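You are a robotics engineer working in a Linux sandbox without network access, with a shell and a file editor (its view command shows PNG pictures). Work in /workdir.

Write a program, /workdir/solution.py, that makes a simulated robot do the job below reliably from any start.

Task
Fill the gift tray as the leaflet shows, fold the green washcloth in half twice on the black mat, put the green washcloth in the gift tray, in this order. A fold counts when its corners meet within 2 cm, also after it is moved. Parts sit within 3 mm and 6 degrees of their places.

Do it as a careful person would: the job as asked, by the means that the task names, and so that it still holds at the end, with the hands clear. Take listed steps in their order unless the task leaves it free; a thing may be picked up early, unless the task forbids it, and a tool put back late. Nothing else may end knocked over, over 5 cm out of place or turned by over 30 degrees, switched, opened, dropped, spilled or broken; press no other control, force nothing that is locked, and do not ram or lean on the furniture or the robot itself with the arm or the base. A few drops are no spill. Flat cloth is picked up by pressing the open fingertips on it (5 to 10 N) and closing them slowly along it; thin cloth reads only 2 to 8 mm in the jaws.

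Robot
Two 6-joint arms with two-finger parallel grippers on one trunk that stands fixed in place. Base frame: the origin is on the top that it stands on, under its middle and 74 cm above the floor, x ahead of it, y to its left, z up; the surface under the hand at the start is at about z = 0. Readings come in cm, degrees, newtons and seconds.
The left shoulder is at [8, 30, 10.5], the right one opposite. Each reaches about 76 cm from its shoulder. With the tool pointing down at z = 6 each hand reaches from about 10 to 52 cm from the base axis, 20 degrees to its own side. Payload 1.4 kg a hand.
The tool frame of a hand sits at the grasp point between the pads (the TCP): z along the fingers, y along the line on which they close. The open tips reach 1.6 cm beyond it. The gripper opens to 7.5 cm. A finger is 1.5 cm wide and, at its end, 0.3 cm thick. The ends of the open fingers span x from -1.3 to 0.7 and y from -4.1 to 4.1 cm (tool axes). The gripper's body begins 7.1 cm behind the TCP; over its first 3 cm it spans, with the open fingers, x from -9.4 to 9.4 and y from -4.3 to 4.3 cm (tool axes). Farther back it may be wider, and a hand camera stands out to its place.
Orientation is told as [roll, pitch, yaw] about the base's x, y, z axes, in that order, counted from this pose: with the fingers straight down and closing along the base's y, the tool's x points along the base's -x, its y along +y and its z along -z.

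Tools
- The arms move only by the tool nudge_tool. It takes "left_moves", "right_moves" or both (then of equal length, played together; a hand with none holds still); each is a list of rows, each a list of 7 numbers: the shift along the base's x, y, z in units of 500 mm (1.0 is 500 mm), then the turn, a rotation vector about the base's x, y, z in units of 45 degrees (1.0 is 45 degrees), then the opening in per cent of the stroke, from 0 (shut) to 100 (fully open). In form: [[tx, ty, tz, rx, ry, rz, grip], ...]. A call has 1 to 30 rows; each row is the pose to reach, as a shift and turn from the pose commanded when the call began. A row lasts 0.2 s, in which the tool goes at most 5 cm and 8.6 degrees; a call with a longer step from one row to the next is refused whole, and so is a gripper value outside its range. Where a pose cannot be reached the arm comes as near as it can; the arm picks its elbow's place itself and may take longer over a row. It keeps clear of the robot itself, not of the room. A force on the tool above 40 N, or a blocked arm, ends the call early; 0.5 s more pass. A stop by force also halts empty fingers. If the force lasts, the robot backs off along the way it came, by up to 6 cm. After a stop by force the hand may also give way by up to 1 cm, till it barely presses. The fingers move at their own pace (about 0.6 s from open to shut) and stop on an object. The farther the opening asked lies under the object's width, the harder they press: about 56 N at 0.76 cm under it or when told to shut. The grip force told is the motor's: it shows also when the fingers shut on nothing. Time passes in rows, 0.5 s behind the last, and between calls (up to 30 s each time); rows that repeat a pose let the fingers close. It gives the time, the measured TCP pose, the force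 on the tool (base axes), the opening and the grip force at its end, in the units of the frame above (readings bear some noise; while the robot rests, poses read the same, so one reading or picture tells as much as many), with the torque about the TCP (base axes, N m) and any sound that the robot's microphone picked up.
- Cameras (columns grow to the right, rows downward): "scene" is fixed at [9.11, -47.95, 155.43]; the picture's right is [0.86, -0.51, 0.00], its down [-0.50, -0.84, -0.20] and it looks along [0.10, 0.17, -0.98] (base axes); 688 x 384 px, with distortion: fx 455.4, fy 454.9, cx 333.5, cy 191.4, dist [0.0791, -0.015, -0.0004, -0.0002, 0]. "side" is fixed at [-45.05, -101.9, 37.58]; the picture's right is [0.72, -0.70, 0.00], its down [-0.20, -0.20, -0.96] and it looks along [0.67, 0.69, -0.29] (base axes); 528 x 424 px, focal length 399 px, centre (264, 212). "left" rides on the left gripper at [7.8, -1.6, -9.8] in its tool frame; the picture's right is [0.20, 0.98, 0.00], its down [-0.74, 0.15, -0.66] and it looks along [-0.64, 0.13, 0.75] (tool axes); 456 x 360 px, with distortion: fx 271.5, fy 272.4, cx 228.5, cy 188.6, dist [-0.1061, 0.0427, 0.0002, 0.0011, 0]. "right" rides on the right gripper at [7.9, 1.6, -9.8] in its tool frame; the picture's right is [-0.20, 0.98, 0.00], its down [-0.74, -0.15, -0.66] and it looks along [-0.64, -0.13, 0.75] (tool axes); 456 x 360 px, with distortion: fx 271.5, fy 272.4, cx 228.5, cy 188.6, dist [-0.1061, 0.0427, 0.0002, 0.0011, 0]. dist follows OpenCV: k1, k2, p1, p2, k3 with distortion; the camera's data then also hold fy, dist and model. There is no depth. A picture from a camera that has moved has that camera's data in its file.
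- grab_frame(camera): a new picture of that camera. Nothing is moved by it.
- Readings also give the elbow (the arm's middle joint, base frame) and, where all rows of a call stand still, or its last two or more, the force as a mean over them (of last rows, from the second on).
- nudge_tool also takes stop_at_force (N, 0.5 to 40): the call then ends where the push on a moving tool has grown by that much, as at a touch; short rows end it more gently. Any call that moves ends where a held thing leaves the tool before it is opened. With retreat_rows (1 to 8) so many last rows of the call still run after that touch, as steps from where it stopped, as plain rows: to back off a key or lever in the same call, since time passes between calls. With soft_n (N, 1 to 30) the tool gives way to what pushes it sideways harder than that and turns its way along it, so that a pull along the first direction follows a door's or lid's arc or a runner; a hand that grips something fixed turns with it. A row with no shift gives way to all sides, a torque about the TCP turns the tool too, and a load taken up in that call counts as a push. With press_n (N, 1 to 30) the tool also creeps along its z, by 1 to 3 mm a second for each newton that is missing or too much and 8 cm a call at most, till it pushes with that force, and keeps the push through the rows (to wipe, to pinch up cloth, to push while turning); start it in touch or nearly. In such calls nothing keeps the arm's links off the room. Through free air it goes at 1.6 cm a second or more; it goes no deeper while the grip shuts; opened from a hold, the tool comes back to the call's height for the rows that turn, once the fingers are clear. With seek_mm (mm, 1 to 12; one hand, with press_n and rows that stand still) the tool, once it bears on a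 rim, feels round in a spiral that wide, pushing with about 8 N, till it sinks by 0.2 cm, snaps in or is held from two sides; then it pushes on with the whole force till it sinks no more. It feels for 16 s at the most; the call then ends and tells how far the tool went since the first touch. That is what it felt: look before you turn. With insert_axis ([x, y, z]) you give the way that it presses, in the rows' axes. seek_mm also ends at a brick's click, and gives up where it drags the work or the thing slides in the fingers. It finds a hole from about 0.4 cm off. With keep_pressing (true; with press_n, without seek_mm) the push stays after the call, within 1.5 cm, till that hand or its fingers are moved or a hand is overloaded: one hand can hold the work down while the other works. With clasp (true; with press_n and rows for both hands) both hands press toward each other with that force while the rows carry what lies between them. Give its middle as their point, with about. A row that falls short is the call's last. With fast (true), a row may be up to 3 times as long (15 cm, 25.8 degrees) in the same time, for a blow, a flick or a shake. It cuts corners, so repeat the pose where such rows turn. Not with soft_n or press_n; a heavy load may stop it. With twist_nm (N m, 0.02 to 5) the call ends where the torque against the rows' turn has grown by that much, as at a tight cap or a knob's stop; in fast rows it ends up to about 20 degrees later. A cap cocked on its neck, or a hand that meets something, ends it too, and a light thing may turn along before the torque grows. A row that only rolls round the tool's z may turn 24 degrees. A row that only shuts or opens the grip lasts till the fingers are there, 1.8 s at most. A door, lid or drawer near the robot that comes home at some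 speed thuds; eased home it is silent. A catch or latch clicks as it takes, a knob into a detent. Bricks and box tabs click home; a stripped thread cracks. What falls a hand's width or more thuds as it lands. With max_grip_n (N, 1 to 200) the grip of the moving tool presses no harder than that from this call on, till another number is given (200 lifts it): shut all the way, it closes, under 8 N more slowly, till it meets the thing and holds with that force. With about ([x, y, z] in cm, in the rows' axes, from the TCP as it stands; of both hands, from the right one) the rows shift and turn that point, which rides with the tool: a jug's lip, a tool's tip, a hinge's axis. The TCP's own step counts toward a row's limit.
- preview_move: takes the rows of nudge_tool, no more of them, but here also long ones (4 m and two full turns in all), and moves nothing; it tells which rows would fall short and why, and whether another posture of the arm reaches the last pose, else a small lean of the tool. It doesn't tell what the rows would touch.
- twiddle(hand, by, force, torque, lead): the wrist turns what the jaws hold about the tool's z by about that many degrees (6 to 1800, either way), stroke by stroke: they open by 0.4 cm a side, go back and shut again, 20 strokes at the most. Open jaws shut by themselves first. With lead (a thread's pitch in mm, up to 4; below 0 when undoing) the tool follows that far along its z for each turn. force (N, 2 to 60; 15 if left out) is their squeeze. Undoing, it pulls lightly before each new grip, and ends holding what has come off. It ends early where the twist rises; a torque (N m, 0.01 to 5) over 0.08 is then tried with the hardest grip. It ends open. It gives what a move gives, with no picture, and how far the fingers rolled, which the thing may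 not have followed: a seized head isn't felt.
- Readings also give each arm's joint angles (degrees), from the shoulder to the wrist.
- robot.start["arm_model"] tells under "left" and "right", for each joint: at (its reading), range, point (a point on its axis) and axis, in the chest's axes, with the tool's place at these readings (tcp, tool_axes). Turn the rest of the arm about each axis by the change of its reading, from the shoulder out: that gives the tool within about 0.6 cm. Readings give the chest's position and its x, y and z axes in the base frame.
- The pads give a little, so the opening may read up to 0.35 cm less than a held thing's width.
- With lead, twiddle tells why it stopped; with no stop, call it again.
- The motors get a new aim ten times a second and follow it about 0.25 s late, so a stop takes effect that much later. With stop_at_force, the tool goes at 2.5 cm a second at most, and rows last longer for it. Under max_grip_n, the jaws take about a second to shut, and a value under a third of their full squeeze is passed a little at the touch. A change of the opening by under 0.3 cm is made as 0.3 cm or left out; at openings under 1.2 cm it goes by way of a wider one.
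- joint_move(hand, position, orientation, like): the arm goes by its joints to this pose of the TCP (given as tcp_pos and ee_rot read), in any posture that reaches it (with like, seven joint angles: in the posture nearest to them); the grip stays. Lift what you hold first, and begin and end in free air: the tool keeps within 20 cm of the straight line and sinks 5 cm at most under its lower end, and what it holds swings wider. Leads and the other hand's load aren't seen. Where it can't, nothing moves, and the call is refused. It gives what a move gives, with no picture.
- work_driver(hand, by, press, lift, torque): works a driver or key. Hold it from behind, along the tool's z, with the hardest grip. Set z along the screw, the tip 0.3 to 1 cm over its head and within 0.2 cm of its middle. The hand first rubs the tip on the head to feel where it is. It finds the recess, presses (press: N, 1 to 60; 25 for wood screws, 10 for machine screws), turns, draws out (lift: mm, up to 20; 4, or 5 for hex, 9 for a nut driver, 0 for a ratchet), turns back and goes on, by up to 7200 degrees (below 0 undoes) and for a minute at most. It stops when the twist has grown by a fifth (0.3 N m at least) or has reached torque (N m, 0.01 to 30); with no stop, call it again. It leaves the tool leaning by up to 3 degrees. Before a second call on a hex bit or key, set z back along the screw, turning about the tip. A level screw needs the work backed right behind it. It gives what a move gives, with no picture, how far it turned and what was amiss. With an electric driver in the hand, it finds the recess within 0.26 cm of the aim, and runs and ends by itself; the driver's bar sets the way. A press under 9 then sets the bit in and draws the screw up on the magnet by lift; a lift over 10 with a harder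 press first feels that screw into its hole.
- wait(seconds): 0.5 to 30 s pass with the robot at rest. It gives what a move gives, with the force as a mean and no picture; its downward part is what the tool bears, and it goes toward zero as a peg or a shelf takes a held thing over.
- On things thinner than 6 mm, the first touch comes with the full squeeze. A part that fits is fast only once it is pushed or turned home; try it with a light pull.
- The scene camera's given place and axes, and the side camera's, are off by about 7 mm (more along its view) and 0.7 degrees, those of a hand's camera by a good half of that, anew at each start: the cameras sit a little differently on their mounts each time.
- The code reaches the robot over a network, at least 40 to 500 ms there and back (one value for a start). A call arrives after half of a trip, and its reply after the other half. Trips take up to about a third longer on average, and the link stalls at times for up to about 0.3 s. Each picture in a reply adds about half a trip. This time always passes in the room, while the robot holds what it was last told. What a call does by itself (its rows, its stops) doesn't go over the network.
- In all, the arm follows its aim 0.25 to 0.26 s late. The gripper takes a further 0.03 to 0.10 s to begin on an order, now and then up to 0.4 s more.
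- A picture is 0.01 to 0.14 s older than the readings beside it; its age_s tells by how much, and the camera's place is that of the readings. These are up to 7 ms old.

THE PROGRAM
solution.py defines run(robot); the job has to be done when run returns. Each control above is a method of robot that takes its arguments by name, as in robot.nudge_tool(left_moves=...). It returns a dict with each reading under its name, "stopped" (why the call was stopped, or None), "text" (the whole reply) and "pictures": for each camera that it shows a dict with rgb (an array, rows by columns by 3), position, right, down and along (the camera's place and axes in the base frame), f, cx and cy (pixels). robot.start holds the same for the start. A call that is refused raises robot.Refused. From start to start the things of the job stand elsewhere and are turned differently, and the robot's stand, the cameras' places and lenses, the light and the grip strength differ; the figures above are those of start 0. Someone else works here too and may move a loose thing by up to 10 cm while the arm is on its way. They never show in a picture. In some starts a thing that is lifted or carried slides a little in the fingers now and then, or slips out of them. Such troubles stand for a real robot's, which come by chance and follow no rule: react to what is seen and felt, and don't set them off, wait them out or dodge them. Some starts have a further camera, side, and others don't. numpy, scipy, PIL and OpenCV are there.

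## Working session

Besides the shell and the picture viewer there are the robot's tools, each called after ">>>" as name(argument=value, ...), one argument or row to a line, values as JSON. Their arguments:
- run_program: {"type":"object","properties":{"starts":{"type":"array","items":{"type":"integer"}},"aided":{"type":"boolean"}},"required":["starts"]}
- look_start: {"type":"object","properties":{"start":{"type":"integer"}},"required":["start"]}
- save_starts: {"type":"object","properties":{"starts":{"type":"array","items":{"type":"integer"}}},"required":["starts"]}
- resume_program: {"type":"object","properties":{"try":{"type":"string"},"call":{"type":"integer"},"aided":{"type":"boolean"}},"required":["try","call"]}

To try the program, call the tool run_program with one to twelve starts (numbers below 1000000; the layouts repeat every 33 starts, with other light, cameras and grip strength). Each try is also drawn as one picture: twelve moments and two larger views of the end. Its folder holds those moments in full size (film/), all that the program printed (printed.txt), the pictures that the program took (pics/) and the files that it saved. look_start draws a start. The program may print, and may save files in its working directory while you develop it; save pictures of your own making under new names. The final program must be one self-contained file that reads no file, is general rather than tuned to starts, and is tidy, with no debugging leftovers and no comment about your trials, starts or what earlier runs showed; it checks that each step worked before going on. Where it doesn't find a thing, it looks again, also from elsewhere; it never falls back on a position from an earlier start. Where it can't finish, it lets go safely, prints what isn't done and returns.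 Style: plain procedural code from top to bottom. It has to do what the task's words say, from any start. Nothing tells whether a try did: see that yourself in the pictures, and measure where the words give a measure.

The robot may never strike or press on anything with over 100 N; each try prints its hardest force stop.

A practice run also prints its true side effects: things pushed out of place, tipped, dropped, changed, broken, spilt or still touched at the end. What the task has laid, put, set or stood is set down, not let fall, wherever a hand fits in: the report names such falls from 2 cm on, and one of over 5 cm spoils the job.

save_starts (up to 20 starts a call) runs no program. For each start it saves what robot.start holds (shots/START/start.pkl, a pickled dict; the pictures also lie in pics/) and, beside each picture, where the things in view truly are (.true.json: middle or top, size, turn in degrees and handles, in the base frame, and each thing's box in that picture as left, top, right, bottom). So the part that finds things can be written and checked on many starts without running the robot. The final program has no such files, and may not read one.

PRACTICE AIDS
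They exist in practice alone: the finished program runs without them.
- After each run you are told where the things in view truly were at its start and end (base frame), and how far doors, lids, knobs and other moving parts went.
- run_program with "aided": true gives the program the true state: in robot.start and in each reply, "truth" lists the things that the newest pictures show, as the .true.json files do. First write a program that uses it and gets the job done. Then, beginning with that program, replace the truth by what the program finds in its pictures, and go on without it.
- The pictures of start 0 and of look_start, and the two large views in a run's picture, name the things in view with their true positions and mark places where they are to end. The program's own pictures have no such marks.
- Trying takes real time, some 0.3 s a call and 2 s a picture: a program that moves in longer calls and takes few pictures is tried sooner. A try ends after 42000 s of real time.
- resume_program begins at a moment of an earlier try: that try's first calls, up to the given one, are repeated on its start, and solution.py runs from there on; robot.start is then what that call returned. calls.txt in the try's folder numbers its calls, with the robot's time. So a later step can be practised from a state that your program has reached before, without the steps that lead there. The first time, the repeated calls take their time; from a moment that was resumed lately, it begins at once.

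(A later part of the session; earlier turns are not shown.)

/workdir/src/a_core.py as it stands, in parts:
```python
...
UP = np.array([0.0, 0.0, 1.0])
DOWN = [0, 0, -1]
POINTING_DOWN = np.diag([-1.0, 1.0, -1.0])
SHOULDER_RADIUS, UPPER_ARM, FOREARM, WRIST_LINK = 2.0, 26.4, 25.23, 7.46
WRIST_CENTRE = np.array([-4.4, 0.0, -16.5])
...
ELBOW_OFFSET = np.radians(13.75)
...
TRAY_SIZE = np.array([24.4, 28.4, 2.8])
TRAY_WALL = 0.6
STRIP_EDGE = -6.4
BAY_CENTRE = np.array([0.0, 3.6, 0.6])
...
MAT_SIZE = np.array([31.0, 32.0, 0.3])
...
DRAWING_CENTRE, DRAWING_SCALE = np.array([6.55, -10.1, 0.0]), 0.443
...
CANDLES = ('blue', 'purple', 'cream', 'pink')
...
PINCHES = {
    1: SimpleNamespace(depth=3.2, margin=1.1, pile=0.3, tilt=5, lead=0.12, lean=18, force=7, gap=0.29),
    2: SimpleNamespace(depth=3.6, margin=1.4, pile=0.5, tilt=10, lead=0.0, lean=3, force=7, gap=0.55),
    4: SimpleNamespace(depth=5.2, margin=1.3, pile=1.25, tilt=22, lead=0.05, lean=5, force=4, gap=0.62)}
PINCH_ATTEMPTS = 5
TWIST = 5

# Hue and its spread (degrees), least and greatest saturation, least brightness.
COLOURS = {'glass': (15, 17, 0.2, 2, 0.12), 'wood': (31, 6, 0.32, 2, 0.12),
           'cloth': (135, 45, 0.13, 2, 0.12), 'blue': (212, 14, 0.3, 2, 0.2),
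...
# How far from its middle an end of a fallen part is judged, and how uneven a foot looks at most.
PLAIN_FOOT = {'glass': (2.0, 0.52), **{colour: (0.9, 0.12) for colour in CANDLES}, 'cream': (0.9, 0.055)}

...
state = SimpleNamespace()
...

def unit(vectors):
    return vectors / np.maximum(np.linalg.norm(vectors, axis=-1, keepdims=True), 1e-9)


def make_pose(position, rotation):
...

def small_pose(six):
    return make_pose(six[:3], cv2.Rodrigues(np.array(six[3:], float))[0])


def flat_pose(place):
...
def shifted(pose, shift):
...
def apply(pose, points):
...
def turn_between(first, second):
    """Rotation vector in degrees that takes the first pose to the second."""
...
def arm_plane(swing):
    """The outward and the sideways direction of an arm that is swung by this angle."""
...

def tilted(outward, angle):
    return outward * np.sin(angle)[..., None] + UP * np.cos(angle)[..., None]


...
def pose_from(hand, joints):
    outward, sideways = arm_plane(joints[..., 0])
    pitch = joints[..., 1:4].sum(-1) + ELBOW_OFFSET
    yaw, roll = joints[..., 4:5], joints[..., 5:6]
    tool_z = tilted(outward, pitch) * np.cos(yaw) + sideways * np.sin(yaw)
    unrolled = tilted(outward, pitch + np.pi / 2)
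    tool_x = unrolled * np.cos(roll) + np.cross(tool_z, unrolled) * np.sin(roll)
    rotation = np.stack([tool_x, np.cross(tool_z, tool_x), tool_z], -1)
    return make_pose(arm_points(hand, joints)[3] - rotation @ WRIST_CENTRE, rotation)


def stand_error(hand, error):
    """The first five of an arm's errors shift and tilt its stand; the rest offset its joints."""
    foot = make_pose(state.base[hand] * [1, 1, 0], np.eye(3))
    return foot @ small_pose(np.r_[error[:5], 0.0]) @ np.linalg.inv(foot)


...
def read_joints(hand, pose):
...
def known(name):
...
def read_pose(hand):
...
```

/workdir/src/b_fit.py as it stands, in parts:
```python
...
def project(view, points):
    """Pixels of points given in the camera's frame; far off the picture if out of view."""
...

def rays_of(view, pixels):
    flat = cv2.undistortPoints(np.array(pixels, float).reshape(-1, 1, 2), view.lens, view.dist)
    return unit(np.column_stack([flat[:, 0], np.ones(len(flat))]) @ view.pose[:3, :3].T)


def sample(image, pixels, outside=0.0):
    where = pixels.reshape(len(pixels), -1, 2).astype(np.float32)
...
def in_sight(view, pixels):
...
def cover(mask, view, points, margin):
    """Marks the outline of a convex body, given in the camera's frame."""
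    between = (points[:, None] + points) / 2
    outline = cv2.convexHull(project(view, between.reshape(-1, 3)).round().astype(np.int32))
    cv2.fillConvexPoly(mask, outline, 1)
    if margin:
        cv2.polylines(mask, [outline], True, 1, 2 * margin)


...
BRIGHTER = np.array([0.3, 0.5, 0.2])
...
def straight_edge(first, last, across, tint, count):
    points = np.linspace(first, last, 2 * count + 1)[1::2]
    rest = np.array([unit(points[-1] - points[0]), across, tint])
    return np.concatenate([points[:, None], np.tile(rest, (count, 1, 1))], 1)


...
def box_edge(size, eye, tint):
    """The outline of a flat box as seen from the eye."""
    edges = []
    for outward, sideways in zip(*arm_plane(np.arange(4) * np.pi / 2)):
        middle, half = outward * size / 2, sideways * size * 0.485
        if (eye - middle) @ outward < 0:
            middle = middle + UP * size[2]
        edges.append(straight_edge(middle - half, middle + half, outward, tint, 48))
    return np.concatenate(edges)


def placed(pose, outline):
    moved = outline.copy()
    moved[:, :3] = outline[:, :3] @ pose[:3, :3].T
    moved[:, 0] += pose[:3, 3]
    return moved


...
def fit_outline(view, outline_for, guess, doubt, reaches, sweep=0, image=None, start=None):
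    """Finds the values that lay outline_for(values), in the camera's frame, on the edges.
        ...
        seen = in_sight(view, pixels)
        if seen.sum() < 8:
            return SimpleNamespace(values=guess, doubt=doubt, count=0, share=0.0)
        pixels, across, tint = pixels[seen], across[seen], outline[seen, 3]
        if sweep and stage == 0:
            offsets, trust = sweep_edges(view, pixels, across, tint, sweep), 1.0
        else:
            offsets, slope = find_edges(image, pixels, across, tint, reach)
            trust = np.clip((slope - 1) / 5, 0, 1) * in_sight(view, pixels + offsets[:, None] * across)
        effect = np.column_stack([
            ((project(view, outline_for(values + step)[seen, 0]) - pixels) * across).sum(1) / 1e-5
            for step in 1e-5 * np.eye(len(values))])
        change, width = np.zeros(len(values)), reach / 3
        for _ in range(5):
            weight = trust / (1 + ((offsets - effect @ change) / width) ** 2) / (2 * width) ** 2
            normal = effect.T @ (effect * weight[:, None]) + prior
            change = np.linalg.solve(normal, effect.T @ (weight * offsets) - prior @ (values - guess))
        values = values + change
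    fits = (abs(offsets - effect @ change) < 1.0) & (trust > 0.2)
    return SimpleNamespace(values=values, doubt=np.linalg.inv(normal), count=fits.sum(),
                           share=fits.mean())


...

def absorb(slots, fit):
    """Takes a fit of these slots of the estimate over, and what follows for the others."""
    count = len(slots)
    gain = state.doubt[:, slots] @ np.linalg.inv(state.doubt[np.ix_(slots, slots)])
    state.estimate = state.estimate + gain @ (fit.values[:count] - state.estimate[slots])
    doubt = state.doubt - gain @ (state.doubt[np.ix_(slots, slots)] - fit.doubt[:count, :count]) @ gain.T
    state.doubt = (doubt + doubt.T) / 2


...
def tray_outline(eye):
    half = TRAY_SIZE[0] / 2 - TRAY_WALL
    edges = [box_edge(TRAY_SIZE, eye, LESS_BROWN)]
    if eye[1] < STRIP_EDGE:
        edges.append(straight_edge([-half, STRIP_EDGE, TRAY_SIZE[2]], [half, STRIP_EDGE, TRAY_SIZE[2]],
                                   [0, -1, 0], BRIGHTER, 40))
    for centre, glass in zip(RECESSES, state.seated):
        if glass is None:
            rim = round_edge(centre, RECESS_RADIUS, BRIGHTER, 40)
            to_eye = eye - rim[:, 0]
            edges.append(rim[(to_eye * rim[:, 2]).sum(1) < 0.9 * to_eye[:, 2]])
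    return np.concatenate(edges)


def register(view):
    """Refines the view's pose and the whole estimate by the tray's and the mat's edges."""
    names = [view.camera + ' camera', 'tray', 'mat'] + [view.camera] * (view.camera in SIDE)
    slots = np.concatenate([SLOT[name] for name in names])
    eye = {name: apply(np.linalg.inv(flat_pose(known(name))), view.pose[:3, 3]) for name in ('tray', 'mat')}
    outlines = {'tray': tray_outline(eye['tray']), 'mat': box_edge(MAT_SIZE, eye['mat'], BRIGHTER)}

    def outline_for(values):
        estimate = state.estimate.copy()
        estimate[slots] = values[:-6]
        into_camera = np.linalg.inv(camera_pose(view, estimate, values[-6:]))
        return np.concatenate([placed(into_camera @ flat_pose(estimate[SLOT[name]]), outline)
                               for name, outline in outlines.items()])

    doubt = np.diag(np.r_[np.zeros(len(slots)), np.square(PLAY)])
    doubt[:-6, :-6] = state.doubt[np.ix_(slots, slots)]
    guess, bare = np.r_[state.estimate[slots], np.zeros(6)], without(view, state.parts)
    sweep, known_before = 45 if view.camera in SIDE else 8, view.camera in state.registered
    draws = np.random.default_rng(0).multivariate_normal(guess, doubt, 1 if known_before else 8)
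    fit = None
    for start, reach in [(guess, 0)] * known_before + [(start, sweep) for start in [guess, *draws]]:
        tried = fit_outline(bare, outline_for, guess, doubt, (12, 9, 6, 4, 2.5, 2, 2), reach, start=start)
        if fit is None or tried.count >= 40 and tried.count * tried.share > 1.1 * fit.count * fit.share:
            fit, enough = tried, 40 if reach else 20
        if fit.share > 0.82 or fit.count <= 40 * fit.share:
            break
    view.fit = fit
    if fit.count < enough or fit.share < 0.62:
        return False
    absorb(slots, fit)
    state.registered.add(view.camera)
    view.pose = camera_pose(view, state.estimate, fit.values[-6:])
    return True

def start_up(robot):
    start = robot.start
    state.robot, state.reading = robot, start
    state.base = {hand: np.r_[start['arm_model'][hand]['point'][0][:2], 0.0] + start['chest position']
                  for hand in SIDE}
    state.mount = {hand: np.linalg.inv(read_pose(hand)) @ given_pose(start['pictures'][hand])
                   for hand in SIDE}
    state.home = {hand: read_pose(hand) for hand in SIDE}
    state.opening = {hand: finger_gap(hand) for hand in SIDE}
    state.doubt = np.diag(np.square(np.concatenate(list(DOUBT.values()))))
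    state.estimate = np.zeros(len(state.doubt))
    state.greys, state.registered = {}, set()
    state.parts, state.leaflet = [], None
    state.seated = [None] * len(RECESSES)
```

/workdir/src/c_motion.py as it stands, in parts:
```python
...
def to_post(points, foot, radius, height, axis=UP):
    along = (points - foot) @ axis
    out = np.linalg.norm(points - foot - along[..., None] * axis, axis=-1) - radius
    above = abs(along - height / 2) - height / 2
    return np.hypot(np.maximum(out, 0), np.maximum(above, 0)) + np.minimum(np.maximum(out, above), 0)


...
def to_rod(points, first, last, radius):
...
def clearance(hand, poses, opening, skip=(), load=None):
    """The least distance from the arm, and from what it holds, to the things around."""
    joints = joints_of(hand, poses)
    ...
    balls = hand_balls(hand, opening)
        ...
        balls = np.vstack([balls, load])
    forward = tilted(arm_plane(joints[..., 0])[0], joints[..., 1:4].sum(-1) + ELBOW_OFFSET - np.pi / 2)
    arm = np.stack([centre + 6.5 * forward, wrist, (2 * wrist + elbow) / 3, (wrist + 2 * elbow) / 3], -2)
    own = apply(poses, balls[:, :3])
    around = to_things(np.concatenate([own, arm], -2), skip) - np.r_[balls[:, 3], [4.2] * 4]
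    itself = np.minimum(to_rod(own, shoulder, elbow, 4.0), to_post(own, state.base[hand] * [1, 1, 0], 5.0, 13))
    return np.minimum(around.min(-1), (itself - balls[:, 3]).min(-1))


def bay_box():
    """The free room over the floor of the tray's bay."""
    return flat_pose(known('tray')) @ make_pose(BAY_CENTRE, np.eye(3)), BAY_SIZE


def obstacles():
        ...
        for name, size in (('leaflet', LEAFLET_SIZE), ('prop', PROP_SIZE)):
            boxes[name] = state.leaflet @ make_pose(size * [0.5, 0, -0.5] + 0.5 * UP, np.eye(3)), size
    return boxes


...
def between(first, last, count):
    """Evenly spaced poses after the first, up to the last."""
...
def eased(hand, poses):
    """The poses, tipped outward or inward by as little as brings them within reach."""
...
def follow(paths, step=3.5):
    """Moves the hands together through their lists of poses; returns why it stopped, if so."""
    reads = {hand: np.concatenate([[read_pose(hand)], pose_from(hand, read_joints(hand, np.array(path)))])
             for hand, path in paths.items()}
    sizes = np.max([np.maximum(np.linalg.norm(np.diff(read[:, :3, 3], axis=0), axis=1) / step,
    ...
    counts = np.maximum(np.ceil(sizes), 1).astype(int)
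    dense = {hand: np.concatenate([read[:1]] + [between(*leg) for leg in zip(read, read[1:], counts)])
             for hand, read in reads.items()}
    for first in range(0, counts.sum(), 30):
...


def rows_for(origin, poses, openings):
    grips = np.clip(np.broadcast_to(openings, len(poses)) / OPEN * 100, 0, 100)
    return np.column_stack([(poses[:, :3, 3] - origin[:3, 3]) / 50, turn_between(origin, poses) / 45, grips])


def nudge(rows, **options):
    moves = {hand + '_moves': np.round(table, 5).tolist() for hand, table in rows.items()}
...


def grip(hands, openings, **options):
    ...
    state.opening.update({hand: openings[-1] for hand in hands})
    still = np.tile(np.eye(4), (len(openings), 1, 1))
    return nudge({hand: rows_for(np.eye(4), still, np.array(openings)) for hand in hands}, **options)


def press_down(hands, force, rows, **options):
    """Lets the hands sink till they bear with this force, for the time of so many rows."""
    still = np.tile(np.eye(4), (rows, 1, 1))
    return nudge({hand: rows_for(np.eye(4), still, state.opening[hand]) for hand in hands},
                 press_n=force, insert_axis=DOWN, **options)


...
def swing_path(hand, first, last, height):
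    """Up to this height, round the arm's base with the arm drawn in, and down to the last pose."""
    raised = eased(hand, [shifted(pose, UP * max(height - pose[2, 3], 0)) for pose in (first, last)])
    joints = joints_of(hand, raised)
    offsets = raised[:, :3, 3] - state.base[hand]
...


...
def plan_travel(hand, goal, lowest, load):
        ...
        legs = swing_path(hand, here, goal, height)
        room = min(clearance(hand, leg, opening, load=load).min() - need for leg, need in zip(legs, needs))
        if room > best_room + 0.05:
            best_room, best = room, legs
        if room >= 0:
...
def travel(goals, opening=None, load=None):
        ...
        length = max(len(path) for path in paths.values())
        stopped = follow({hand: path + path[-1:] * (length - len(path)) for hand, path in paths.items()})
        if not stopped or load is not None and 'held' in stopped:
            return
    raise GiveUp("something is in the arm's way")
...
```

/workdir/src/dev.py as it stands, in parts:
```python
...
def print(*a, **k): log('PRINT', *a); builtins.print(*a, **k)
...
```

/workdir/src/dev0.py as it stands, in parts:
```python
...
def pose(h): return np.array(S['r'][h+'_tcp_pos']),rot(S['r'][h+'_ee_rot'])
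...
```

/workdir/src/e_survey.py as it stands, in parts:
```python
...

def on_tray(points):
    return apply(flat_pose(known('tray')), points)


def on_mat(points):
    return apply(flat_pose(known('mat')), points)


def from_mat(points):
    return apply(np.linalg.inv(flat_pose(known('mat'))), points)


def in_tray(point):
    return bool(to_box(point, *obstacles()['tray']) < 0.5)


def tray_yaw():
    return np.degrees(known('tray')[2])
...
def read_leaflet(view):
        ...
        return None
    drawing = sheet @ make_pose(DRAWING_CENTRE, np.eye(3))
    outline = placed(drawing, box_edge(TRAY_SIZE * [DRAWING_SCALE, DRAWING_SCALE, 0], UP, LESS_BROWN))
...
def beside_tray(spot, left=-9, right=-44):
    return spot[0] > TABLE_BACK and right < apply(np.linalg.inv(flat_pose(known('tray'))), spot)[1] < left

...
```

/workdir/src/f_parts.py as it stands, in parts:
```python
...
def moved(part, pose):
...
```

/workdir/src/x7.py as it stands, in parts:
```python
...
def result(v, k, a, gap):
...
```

```bash
cd /workdir && cat > ed.py <<'E'
def edit(path, pairs):
    s=open(path).read()
    for a,b in pairs:
        assert s.count(a)==1,(path,s.count(a),a)
        s=s.replace(a,b)
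    open(path,'w').write(s)
E
sed -i 's/\* \[1, 1, 0\]/* FLAT/g' src/[a-w]_*.py
python3 - <<'E'
from ed import edit
edit('src/a_core.py',[
("DOWN = [0, 0, -1]\n","DOWN = [0, 0, -1]\nFLAT = np.array([1.0, 1.0, 0.0])\n"),
("""    1: SimpleNamespace(depth=3.2, margin=1.1, pile=0.3, tilt=5, lead=0.12, lean=18, force=7, gap=0.29),
    2: SimpleNamespace(depth=3.6, margin=1.4, pile=0.5, tilt=10, lead=0.0, lean=3, force=7, gap=0.55),
    4: SimpleNamespace(depth=5.2, margin=1.3, pile=1.25, tilt=22, lead=0.05, lean=5, force=4, gap=0.62)}
""","""    1: SimpleNamespace(depth=3.2, margin=1.1, pile=0.3, tilt=5, lead=0.12,
                       lean=18, force=7, gap=0.29),
    2: SimpleNamespace(depth=3.6, margin=1.4, pile=0.5, tilt=10, lead=0.0,
                       lean=3, force=7, gap=0.55),
    4: SimpleNamespace(depth=5.2, margin=1.3, pile=1.25, tilt=22, lead=0.05,
                       lean=5, force=4, gap=0.62)}
"""),
("PINCH_ATTEMPTS = 5\nTWIST = 5\n","PINCH_ATTEMPTS = 5\n\n# By how many degrees the folded cloth twists as it hangs from its corner.\nTWIST = 5\n"),
("""PLAIN_FOOT = {'glass': (2.0, 0.52), **{colour: (0.9, 0.12) for colour in CANDLES}, 'cream': (0.9, 0.055)}""",
"""PLAIN_FOOT = {'glass': (2.0, 0.52), 'blue': (0.9, 0.12), 'purple': (0.9, 0.12),
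              'cream': (0.9, 0.055), 'pink': (0.9, 0.12)}"""),
("def small_pose(six):","def translation(shift):\n    return make_pose(shift, np.eye(3))\n\n\ndef small_pose(six):"),
("make_pose(state.base[hand] * FLAT, np.eye(3))","translation(state.base[hand] * FLAT)"),
])
edit('src/b_fit.py',[
("""def rays_of(view, pixels):
    flat = cv2.undistortPoints(np.array(pixels, float).reshape(-1, 1, 2), view.lens, view.dist)
    return unit(np.column_stack([flat[:, 0], np.ones(len(flat))]) @ view.pose[:3, :3].T)


""",""),
("""    between = (points[:, None] + points) / 2
    outline = cv2.convexHull(project(view, between.reshape(-1, 3))""","""    halfway = (points[:, None] + points) / 2
    outline = cv2.convexHull(project(view, halfway.reshape(-1, 3))"""),
("""    rest = np.array([unit(points[-1] - points[0]), across, tint])
    return np.concatenate([points[:, None], np.tile(rest, (count, 1, 1))], 1)""","""    common = np.array([unit(points[-1] - points[0]), across, tint])
    return np.concatenate([points[:, None], np.tile(common, (count, 1, 1))], 1)"""),
("""    moved = outline.copy()
    moved[:, :3] = outline[:, :3] @ pose[:3, :3].T
    moved[:, 0] += pose[:3, 3]
    return moved""","""    result = outline.copy()
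    result[:, :3] = outline[:, :3] @ pose[:3, :3].T
    result[:, 0] += pose[:3, 3]
    return result"""),
("""            trust = np.clip((slope - 1) / 5, 0, 1) * in_sight(view, pixels + offsets[:, None] * across)
""","""            edges = pixels + offsets[:, None] * across
            trust = np.clip((slope - 1) / 5, 0, 1) * in_sight(view, edges)
"""),
("""            change = np.linalg.solve(normal, effect.T @ (weight * offsets) - prior @ (values - guess))
""","""            pull = effect.T @ (weight * offsets) - prior @ (values - guess)
            change = np.linalg.solve(normal, pull)
"""),
("""    count = len(slots)
    gain = state.doubt[:, slots] @ np.linalg.inv(state.doubt[np.ix_(slots, slots)])
""","""    count, before = len(slots), state.doubt[np.ix_(slots, slots)]
    gain = state.doubt[:, slots] @ np.linalg.inv(before)
"""),
("gain @ (state.doubt[np.ix_(slots, slots)] - fit.doubt[:count, :count]) @ gain.T","gain @ (before - fit.doubt[:count, :count]) @ gain.T"),
("""    edges = []
    for side in (1, -1):
        for first, last, across, count in pieces:
            first, last = ((np.array(end) + [0, gap / 2, 0]) * [1, side, 1] for end in (first, last))
            edges.append(straight_edge(first, last, np.array(across) * [1, side, 1], BRIGHTER, count))
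    return np.concatenate(edges)
""","""    aside = np.array([0, gap / 2, 0])
    return np.concatenate([
        straight_edge((first + aside) * side, (last + aside) * side, across * side, BRIGHTER, count)
        for side in np.array([[1, 1, 1], [1, -1, 1]]) for first, last, across, count in pieces])
"""),
("""    half = TRAY_SIZE[0] / 2 - TRAY_WALL
""",""),
("""        edges.append(straight_edge([-half, STRIP_EDGE, TRAY_SIZE[2]], [half, STRIP_EDGE, TRAY_SIZE[2]],
                                   [0, -1, 0], BRIGHTER, 40))
""","""        end = np.array([TRAY_SIZE[0] / 2 - TRAY_WALL, STRIP_EDGE, TRAY_SIZE[2]])
        edges.append(straight_edge(end * [-1, 1, 1], end, [0, -1, 0], BRIGHTER, 40))
"""),
("""    eye = {name: apply(np.linalg.inv(flat_pose(known(name))), view.pose[:3, 3]) for name in ('tray', 'mat')}
    outlines = {'tray': tray_outline(eye['tray']), 'mat': box_edge(MAT_SIZE, eye['mat'], BRIGHTER)}
""","""    eye = view.pose[:3, 3]
    outlines = {'tray': tray_outline(from_tray(eye)),
                'mat': box_edge(MAT_SIZE, from_mat(eye), BRIGHTER)}
"""),
("""        tried = fit_outline(bare, outline_for, guess, doubt, (12, 9, 6, 4, 2.5, 2, 2), reach, start=start)
        if fit is None or tried.count >= 40 and tried.count * tried.share > 1.1 * fit.count * fit.share:
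""","""        tried = fit_outline(bare, outline_for, guess, doubt, (12, 9, 6, 4, 2.5, 2, 2), reach,
                            start=start)
        if fit is None or (tried.count >= 40
                           and tried.count * tried.share > 1.1 * fit.count * fit.share):
"""),
("""    state.base = {hand: np.r_[start['arm_model'][hand]['point'][0][:2], 0.0] + start['chest position']
""","""    state.base = {hand: start['arm_model'][hand]['point'][0] * FLAT + start['chest position']
"""),
("""def absorb(slots, fit):""","""def on_tray(points):
    return apply(flat_pose(known('tray')), points)


def from_tray(points):
    return apply(np.linalg.inv(flat_pose(known('tray'))), points)


def on_mat(points):
    return apply(flat_pose(known('mat')), points)


def from_mat(points):
    return apply(np.linalg.inv(flat_pose(known('mat'))), points)


def absorb(slots, fit):"""),
])
edit('src/c_motion.py',[
("""    return np.hypot(np.maximum(out, 0), np.maximum(above, 0)) + np.minimum(np.maximum(out, above), 0)
""","""    return np.hypot(out.clip(0), above.clip(0)) + np.minimum(np.maximum(out, above), 0)
"""),
("""    forward = tilted(arm_plane(joints[..., 0])[0], joints[..., 1:4].sum(-1) + ELBOW_OFFSET - np.pi / 2)
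    arm = np.stack([centre + 6.5 * forward, wrist, (2 * wrist + elbow) / 3, (wrist + 2 * elbow) / 3], -2)
""","""    pitch = joints[..., 1:4].sum(-1) + ELBOW_OFFSET
    motor = centre + 6.5 * tilted(arm_plane(joints[..., 0])[0], pitch - np.pi / 2)
    arm = np.stack([motor, wrist, (2 * wrist + elbow) / 3, (wrist + 2 * elbow) / 3], -2)
"""),
("""    itself = np.minimum(to_rod(own, shoulder, elbow, 4.0), to_post(own, state.base[hand] * FLAT, 5.0, 13))
""","""    itself = np.minimum(to_rod(own, shoulder, elbow, 4.0),
                        to_post(own, state.base[hand] * FLAT, 5.0, 13))
"""),
("make_pose(BAY_CENTRE, np.eye(3))","translation(BAY_CENTRE)"),
("make_pose(base * FLAT, np.eye(3))","translation(base * FLAT)"),
("make_pose(size * [0.5, 0, -0.5] + 0.5 * UP, np.eye(3))","translation(size * [0.5, 0, -0.5] + 0.5 * UP)"),
("""    reads = {hand: np.concatenate([[read_pose(hand)], pose_from(hand, read_joints(hand, np.array(path)))])
""","""    reads = {hand: np.array([read_pose(hand), *pose_from(hand, read_joints(hand, np.array(path)))])
"""),
("""    dense = {hand: np.concatenate([read[:1]] + [between(*leg) for leg in zip(read, read[1:], counts)])
""","""    dense = {hand: np.concatenate([read[:1], *map(between, read, read[1:], counts)])
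"""),
("""    return np.column_stack([(poses[:, :3, 3] - origin[:3, 3]) / 50, turn_between(origin, poses) / 45, grips])
""","""    shifts = poses[:, :3, 3] - origin[:3, 3]
    return np.column_stack([shifts / 50, turn_between(origin, poses) / 45, grips])
"""),
("""    still = np.tile(np.eye(4), (len(openings), 1, 1))
    return nudge({hand: rows_for(np.eye(4), still, np.array(openings)) for hand in hands}, **options)
""","""    return nudge({hand: still_rows(openings) for hand in hands}, **options)
"""),
("""    still = np.tile(np.eye(4), (rows, 1, 1))
    return nudge({hand: rows_for(np.eye(4), still, state.opening[hand]) for hand in hands},
""","""    return nudge({hand: still_rows([state.opening[hand]] * rows) for hand in hands},
"""),
("def nudge(rows, **options):","""def still_rows(openings):
    return rows_for(np.eye(4), translation(np.zeros((len(openings), 3))), openings)


def nudge(rows, **options):"""),
("""    raised = eased(hand, [shifted(pose, UP * max(height - pose[2, 3], 0)) for pose in (first, last)])
""","""    raised = eased(hand, [shifted(end, UP * max(height - end[2, 3], 0)) for end in (first, last)])
"""),
("""    places = (state.base[hand] + radius[:, None] * arm_plane(angle)[0]) * FLAT + level[:, None] * UP
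""","""    places = state.base[hand] * FLAT + radius[:, None] * arm_plane(angle)[0] + level[:, None] * UP
"""),
("""        room = min(clearance(hand, leg, opening, load=load).min() - need for leg, need in zip(legs, needs))
""","""        room = min(clearance(hand, leg, opening, load=load).min() - need
                   for leg, need in zip(legs, needs))
"""),
("""        stopped = follow({hand: path + path[-1:] * (length - len(path)) for hand, path in paths.items()})
""","""        stopped = follow({hand: path + path[-1:] * (length - len(path))
                          for hand, path in paths.items()})
"""),
])
edit('src/e_survey.py',[("""def on_tray(points):
    return apply(flat_pose(known('tray')), points)


def on_mat(points):
    return apply(flat_pose(known('mat')), points)


def from_mat(points):
    return apply(np.linalg.inv(flat_pose(known('mat'))), points)


""",""),
("apply(np.linalg.inv(flat_pose(known('tray'))), spot)[1]","from_tray(spot)[1]"),
("make_pose(DRAWING_CENTRE, np.eye(3))","translation(DRAWING_CENTRE)")])
E
grep -n "rays_of" *.py src/x*.py | head -3; for f in src/[a-g]_*.py; do echo "== $f"; awk 'length>100 && !/^ *log\(/{print FNR": "$0}' $f; done
```

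```text
solution.py:318:def rays_of(view, pixels):
t43.py:5:        r=rays_of(v,[[455-p[0]/1.3,359-p[1]/1.3]])[0]; o=v.pose[:3,3]
== src/a_core.py
== src/b_fit.py
== src/c_motion.py
== src/d_find.py
7:     margins = [(spread - abs((hue - middle + 180) % 360 - 180)) / 4, 2.5 * (saturation / palest - 1),
20:     seen = np.max([sample(paint(view, name) * (1 - view.hidden), pixels_of(view, grid + UP * size[2]))
22:     offsets = np.stack(np.meshgrid(*[np.arange(-25, 25.1, 0.5)] * 2, 0.0, indexing='ij'), -1)[:, :, 0]
25:         beyond = (abs(apply(flat_pose([0, 0, -turn]), offsets)) - np.asarray(size) / 2)[..., :2].max(-1)
64:         pieces.append((side * graze + 0 * shares[::2], sunk + wall * (shares[::2] + 1) / 2, 0 * shares[::2]))
76:     ring = (radius * 1.02 + spare) * (np.cos(angles) * first + np.sin(angles) * np.cross(part.axis, first))
89:     unclear = view.hidden | covered_by(view, box_corners(*obstacles()['tray']), 2) * (paint(view, 'wood') > 0.2)
91:         unclear = unclear | covered_by(view, apply(state.leaflet, (CORNER_SIGNS + [1, 0, 0]) * LEAFLET_SIZE / 2))
101:     core, inner, close, outer = (sample(evidence, pixels_of(view, middle + scale * (rim - middle))).mean(1)
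104:     return inside[:, 0] / (inside[:, 1] + 0.1) - outside[:, 0] / (outside[:, 1] + 0.05), inside[:, 1]
119:     return SimpleNamespace(kind=kind, foot=foot, axis=UP, blur=blur, loose=True, fallen=False, share=0.0)
154:     feet = feet[sample(evidence, pixels_of(view, feet + UP * SIZES[kind][1] / 2)[:, None])[:, 0, 0] > 0.1]
166:             found.append(changed(part, share=seen.share) if seen else changed(part, blur=max(blur, SURE)))
178:               & (in_bay | (to_box(spots, *obstacles()['tray']) > 1.5)) & (blur_of(view, spots) < 0.75))
187:         fits = [fit_part(view, lying(view, kind, middles[row.argmax()], axis), resting_ways(0.7, True))
200:               if all(apart(part, other) > 3.8 or part.share > other.share + 0.1 for other in standing)]
210:     state.parts = [other for other in state.parts if apart(other, part) > 3.8 or not other.loose] + [part]
238:         coloured = kind == 'glass' or likeness(view, evidence, kind, part.foot[None], UP)[0][0] > 0.5
239:         if coloured and to_box(part.foot, *bay_box()) < -1.5 and abs(part.foot[2] - BAY_CENTRE[2]) < 0.8:
250:     offsets, levels = np.linspace(-reach, reach, 41), SIZES[part.kind][1] + np.linspace(0.05, 0.4, 8)
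251:     strip = part.foot + offsets[:, None, None] * unit(np.cross(part.axis, to_eye)) + levels[:, None] * part.axis
254:     if part.axis @ to_eye < 0.45 or not in_sight(view, pixels).all() or to_things(sight).min() < 0.3:
266:     return np.dstack([0.3 * (red + green + blue) / 3, 150 * (red - green) / grey, 150 * (green - blue) / grey])
295:         effect = np.stack([project(view, plain(values + step)[:, 0]) - pixels for step in 0.01 * np.eye(len(ways))], -1)
== src/e_survey.py
33:         travel({hand: tool_pose(state.base[hand] + 22 * arm_plane(np.radians(yaw * side))[0] + 6 * UP,
56:                 best_score, sure = scores[best], scores[best] > 1 and np.sort(matches[best])[1] > 0.3
61:     outline = placed(drawing, box_edge(TRAY_SIZE * [DRAWING_SCALE, DRAWING_SCALE, 0], UP, LESS_BROWN))
62:     fit = fit_outline(view, lambda values: placed(np.linalg.inv(view.pose) @ flat_pose(values), outline),
71:     for count, (place, yaw, lean) in enumerate([([-4, -3, 13], 35, 5), ([-3, -7, 14], -5, 18), ([0, -3, 12], -45, 8),
72:                                                 ([2, -7, 15], 5, 22), ([-6, -9, 13], -10, 15), ([3, -3, 13], -20, 25)]):
85:     place = state.base['right'] * FLAT + np.clip(distance - 4, 19, 53) * arm_plane(np.radians(yaw))[0]
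110:         spots = [near, on_tray(BAY_CENTRE)] + sorted(spots, key=lambda spot: np.linalg.norm(spot - near))
115:                  and beside_tray(part.foot, 15) and all(np.linalg.norm(part.foot - spot) > 3 for spot in visited)]
== src/f_parts.py
20:                      (part, *skip) + ('tray',) * (in_tray(part.foot) and not part.fallen)).reshape(3, -1)
33:     yaws, leans = (grid.ravel() for grid in np.meshgrid(yaws, np.arange(-11, 54 - 4 * part.fallen, 4)))
36:         poses = tool_pose(part.foot + UP * GRIP_HEIGHT[part.kind], heading('right', part.foot) + yaws, leans)
38:     by_ends = backed_off(tool_pose(middle_of(part), yaw_of(part.axis) + 90 + yaws, leans), TIP + 0.5)
39:     return np.concatenate([[cross_grasp(part)], cross_grasp(part, yaws, leans), by_ends]), np.r_[0, costs + 8, costs + 8]
43:     """The best pose to grip the part, and its cost: over TIGHT with little room, infinite with none."""
61:     """Brings the open hand in front of a standing part; returns the part, the grasp and its goal."""
90:     poses = tool_pose(middle_of(part) + 13 * UP - 12.5 * arm_plane(np.radians(yaws))[0], yaws, leans)
93:     costs = (abs(np.sin(np.radians(turns - turn / 3))) + abs(leans - 14) / 30 + 10 * ~reachable('right', poses)
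144:     upright = Rotation.from_rotvec(unit(across) * np.arccos(np.clip(-held.axis[2], -1, 1))).as_matrix()
170:     travel({'right': holding_poses(held, on_tray(spot) + UP * (hover + 1.5), yaw)}, load=load_of(held))
178:         if count == 4 or count and np.linalg.norm(miss[:2]) < 0.12 and np.linalg.norm(part.axis[:2]) < 0.04:
247:                           min([np.linalg.norm(part.foot - on_tray(spot)) - 5.5 for part in state.parts] + [2]))
248:         costs += [(np.linalg.norm(spot - BAY_CENTRE) / 20 + abs(yaw - yaws[4]) / 200 - free, tuple(spot), yaw)
261:     yaws, lean = np.arange(-100, 101, 20), RIGHTING_LEANS[1] if stands else np.degrees(np.arcsin(-here[2, 0]))
266:             poses = shifted(poses, spot - np.column_stack([hull[..., :2].mean(1), hull[..., 2].min(1)]))
267:             room = np.minimum(room_at(poses, held), clearance('right', poses, 0, load=load_of(held)) - 1)
269:                 room = np.minimum(room, room_at(np.array([cross_grasp(moved(held, pose)) for pose in poses]), held))
270:             costs = np.linalg.norm(spot - here[:3, 3]) / 30 + abs(yaws) / 200 - np.minimum(room, 3.5)
294:                 near = [part for part in parts if all(0 < apart(part, other) < 18 for other in group)]
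301:     return parts[np.argmin([cost - TIGHT / 2 * in_tray(part.foot) for part, cost in zip(parts, costs)])]
== src/g_cloth.py
59:     corner, sure = outermost(view, nearby(guess, reach, count).reshape(count, count, 3), outward, layers)
118:     turn = Rotation.from_rotvec(np.cross(inward, UP) * tilt, degrees=True).as_matrix() @ tool_pose(point, yaw, lean)[..., :3, :3]
164:         room = clearance(hand, poses.reshape(-1, 4, 4), style.depth + 1).reshape(len(poses), -1).min(0)
171:         way, depth = turned(inward, skew), min(style.depth + extra + abs(skew) / 35, OPEN - style.margin)
172:         pinch = SimpleNamespace(layers=layers, style=style, edge=edge, inward=way, inner=edge + depth * way,
173:                                 opening=depth + margin_at(edge, way, style), side=side, lean=leans, **aims)
175:         pinch.lean, first = best_lean(pinch_pose(pinch, pinch.opening + 0.8), pinch_pose(pinch, 0, 1))
176:         pinch.last_lean, last = best_lean(*(tips_pose(tips + UP * lift, direction, side, leans) for lift in (0, 2)))
193:     travel({hand: eased(hand, [pinch_pose(pinch, pinch.opening, 3)])[0] for hand, pinch in pinches.items()})
198:         strip = pinch.edge + along[..., None] * pinch.inward + across[..., None] * np.cross(UP, pinch.inward)
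205:         pinch.inner = edge + (finger_gap(hand) - margin_at(edge, pinch.inward, pinch.style)) * pinch.inward
211:     goals = {hand: aim(views[hand], pinch_pose(pinch, pinch.opening, 1.0)) for hand, pinch in pinches.items()}
233:     nudge({hand: rows_for(np.eye(4), make_pose(-(gaps[:, None] - 0.8) / 2 * inward, np.eye(3)), gaps)})
287:     firsts = {hand: tips_pose(tips_of(hand), pinch.inward, pinch.side, pinch.lean) for hand, pinch in pinches.items()}
313:         pinches = {hand: plan_pinch(hand, 1, corners[far] - 1.3 * SIDE[hand] * left, -ahead, attempt,
331:                                       outward=diagonals_of(corners)[1], shift=-1.7 * left + 1.7 * UP)}
```

```bash
cd /workdir && python3 - <<'E'
import re,glob
from ed import edit
def calls(s,name):
    i=0
    while True:
        i=s.find(name+'(',i)
        if i<0: return
        j=i+len(name)+1; d=1
        while d: d+={'(':1,')':-1}.get(s[j],0); j+=1
        yield i,j
        i+=1
for f in sorted(glob.glob('src/[a-w]_*.py')):
    s=open(f).read()
    for i,j in reversed(list(calls(s,'np.linalg.norm'))):
        arg=s[i+15:j-1]
        if 'keepdims' in arg: s=s[:i]+'norm(%s)[..., None]'%arg.split(', axis')[0]+s[j:]
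        else: s=s[:i]+'norm(%s)'%re.sub(r', axis=-?1$','',arg)+s[j:]
        if 'axis' not in arg: print(f[4],arg,end=' | ')
    for i,j in reversed(list(calls(s,'arm_plane'))):
        arg=s[i+10:j-1]
        if arg.startswith('np.radians(') and s[j:j+3]=='[0]': s=s[:i]+'along_yaw(%s)'%arg[11:-1]+s[j+3:]
    open(f,'w').write(s)
edit('src/a_core.py',[("def unit(vectors):","def norm(vectors):\n    return np.linalg.norm(vectors, axis=-1)\n\n\ndef unit(vectors):"),
("def tilted(outward, angle):","def along_yaw(yaw):\n    return arm_plane(np.radians(yaw))[0]\n\n\ndef tilted(outward, angle):")])
E
echo; grep -n "along_yaw" src/[a-w]_*.py | cut -c1-170; grep -n -A1 "norm(.*$" src/c_motion.py | grep -v "^--" | cut -c1-130 | head -30
```

```text
c turn_between(hand_pose(hand), goal) | c hand_pose(hand)[:3, 3] - goal[:3, 3] | d (middle_of(first) - middle_of(second))[:2] | e part.foot - spot | e spot - near | e (spot - state.base['right'])[:2] | f spot - here[:3, 3] | f spot - BAY_CENTRE | f part.foot - on_tray(spot) | f (hand_pose('right')[:3, 3] - part.foot)[:2] | f miss[:2] | f part.foot - planned | g corners[1] - state.base['right'] | g pinch.edge - state.base[hand] | g edge - state.base[hand] | g offset | g hand_pose(hand)[:3, 3] - rest_pose(hand)[:3, 3] | g point - state.base[hand] | 
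src/a_core.py:178:def along_yaw(yaw):
src/d_find.py:181:    middles, axes = middles[likely], along_yaw(np.arange(0, 180, 15))
src/e_survey.py:33:        travel({hand: tool_pose(state.base[hand] + 22 * along_yaw(yaw * side) + 6 * UP,
src/e_survey.py:85:    place = state.base['right'] * FLAT + np.clip(distance - 4, 19, 53) * along_yaw(yaw)
src/e_survey.py:96:    rings = [radius * along_yaw(np.arange(first, 131, min(24, 800 / radius))[::way])
src/f_parts.py:90:    poses = tool_pose(middle_of(part) + 13 * UP - 12.5 * along_yaw(yaws), yaws, leans)
19:    out = norm(points - foot - along[..., None] * axis) - radius
20-    above = abs(along - height / 2) - height / 2
26:    return norm(np.maximum(beyond, 0)) + np.minimum(beyond.max(-1), 0)
27-
33:    return norm(offset - share[..., None] * along) - radius
34-
104:    sizes = np.max([np.maximum(norm(np.diff(read[:, :3, 3], axis=0)) / step,
105:                               norm(turn_between(read[:-1], read[1:])) / 7.5)
106-                    for read in reads.values()], 0)
150:               if norm(hand_pose(hand)[:3, 3] - goal[:3, 3]) > within
151:               or norm(turn_between(hand_pose(hand), goal)) > 1}
152-        if not off:
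180:    lengths = np.maximum(norm(np.diff(leg[:, :3, 3], axis=0)) / 3.0,
181:                         norm(turn_between(leg[:-1], leg[1:])) / 6.3)
182-    gone = np.r_[0, np.cumsum(lengths)]
```

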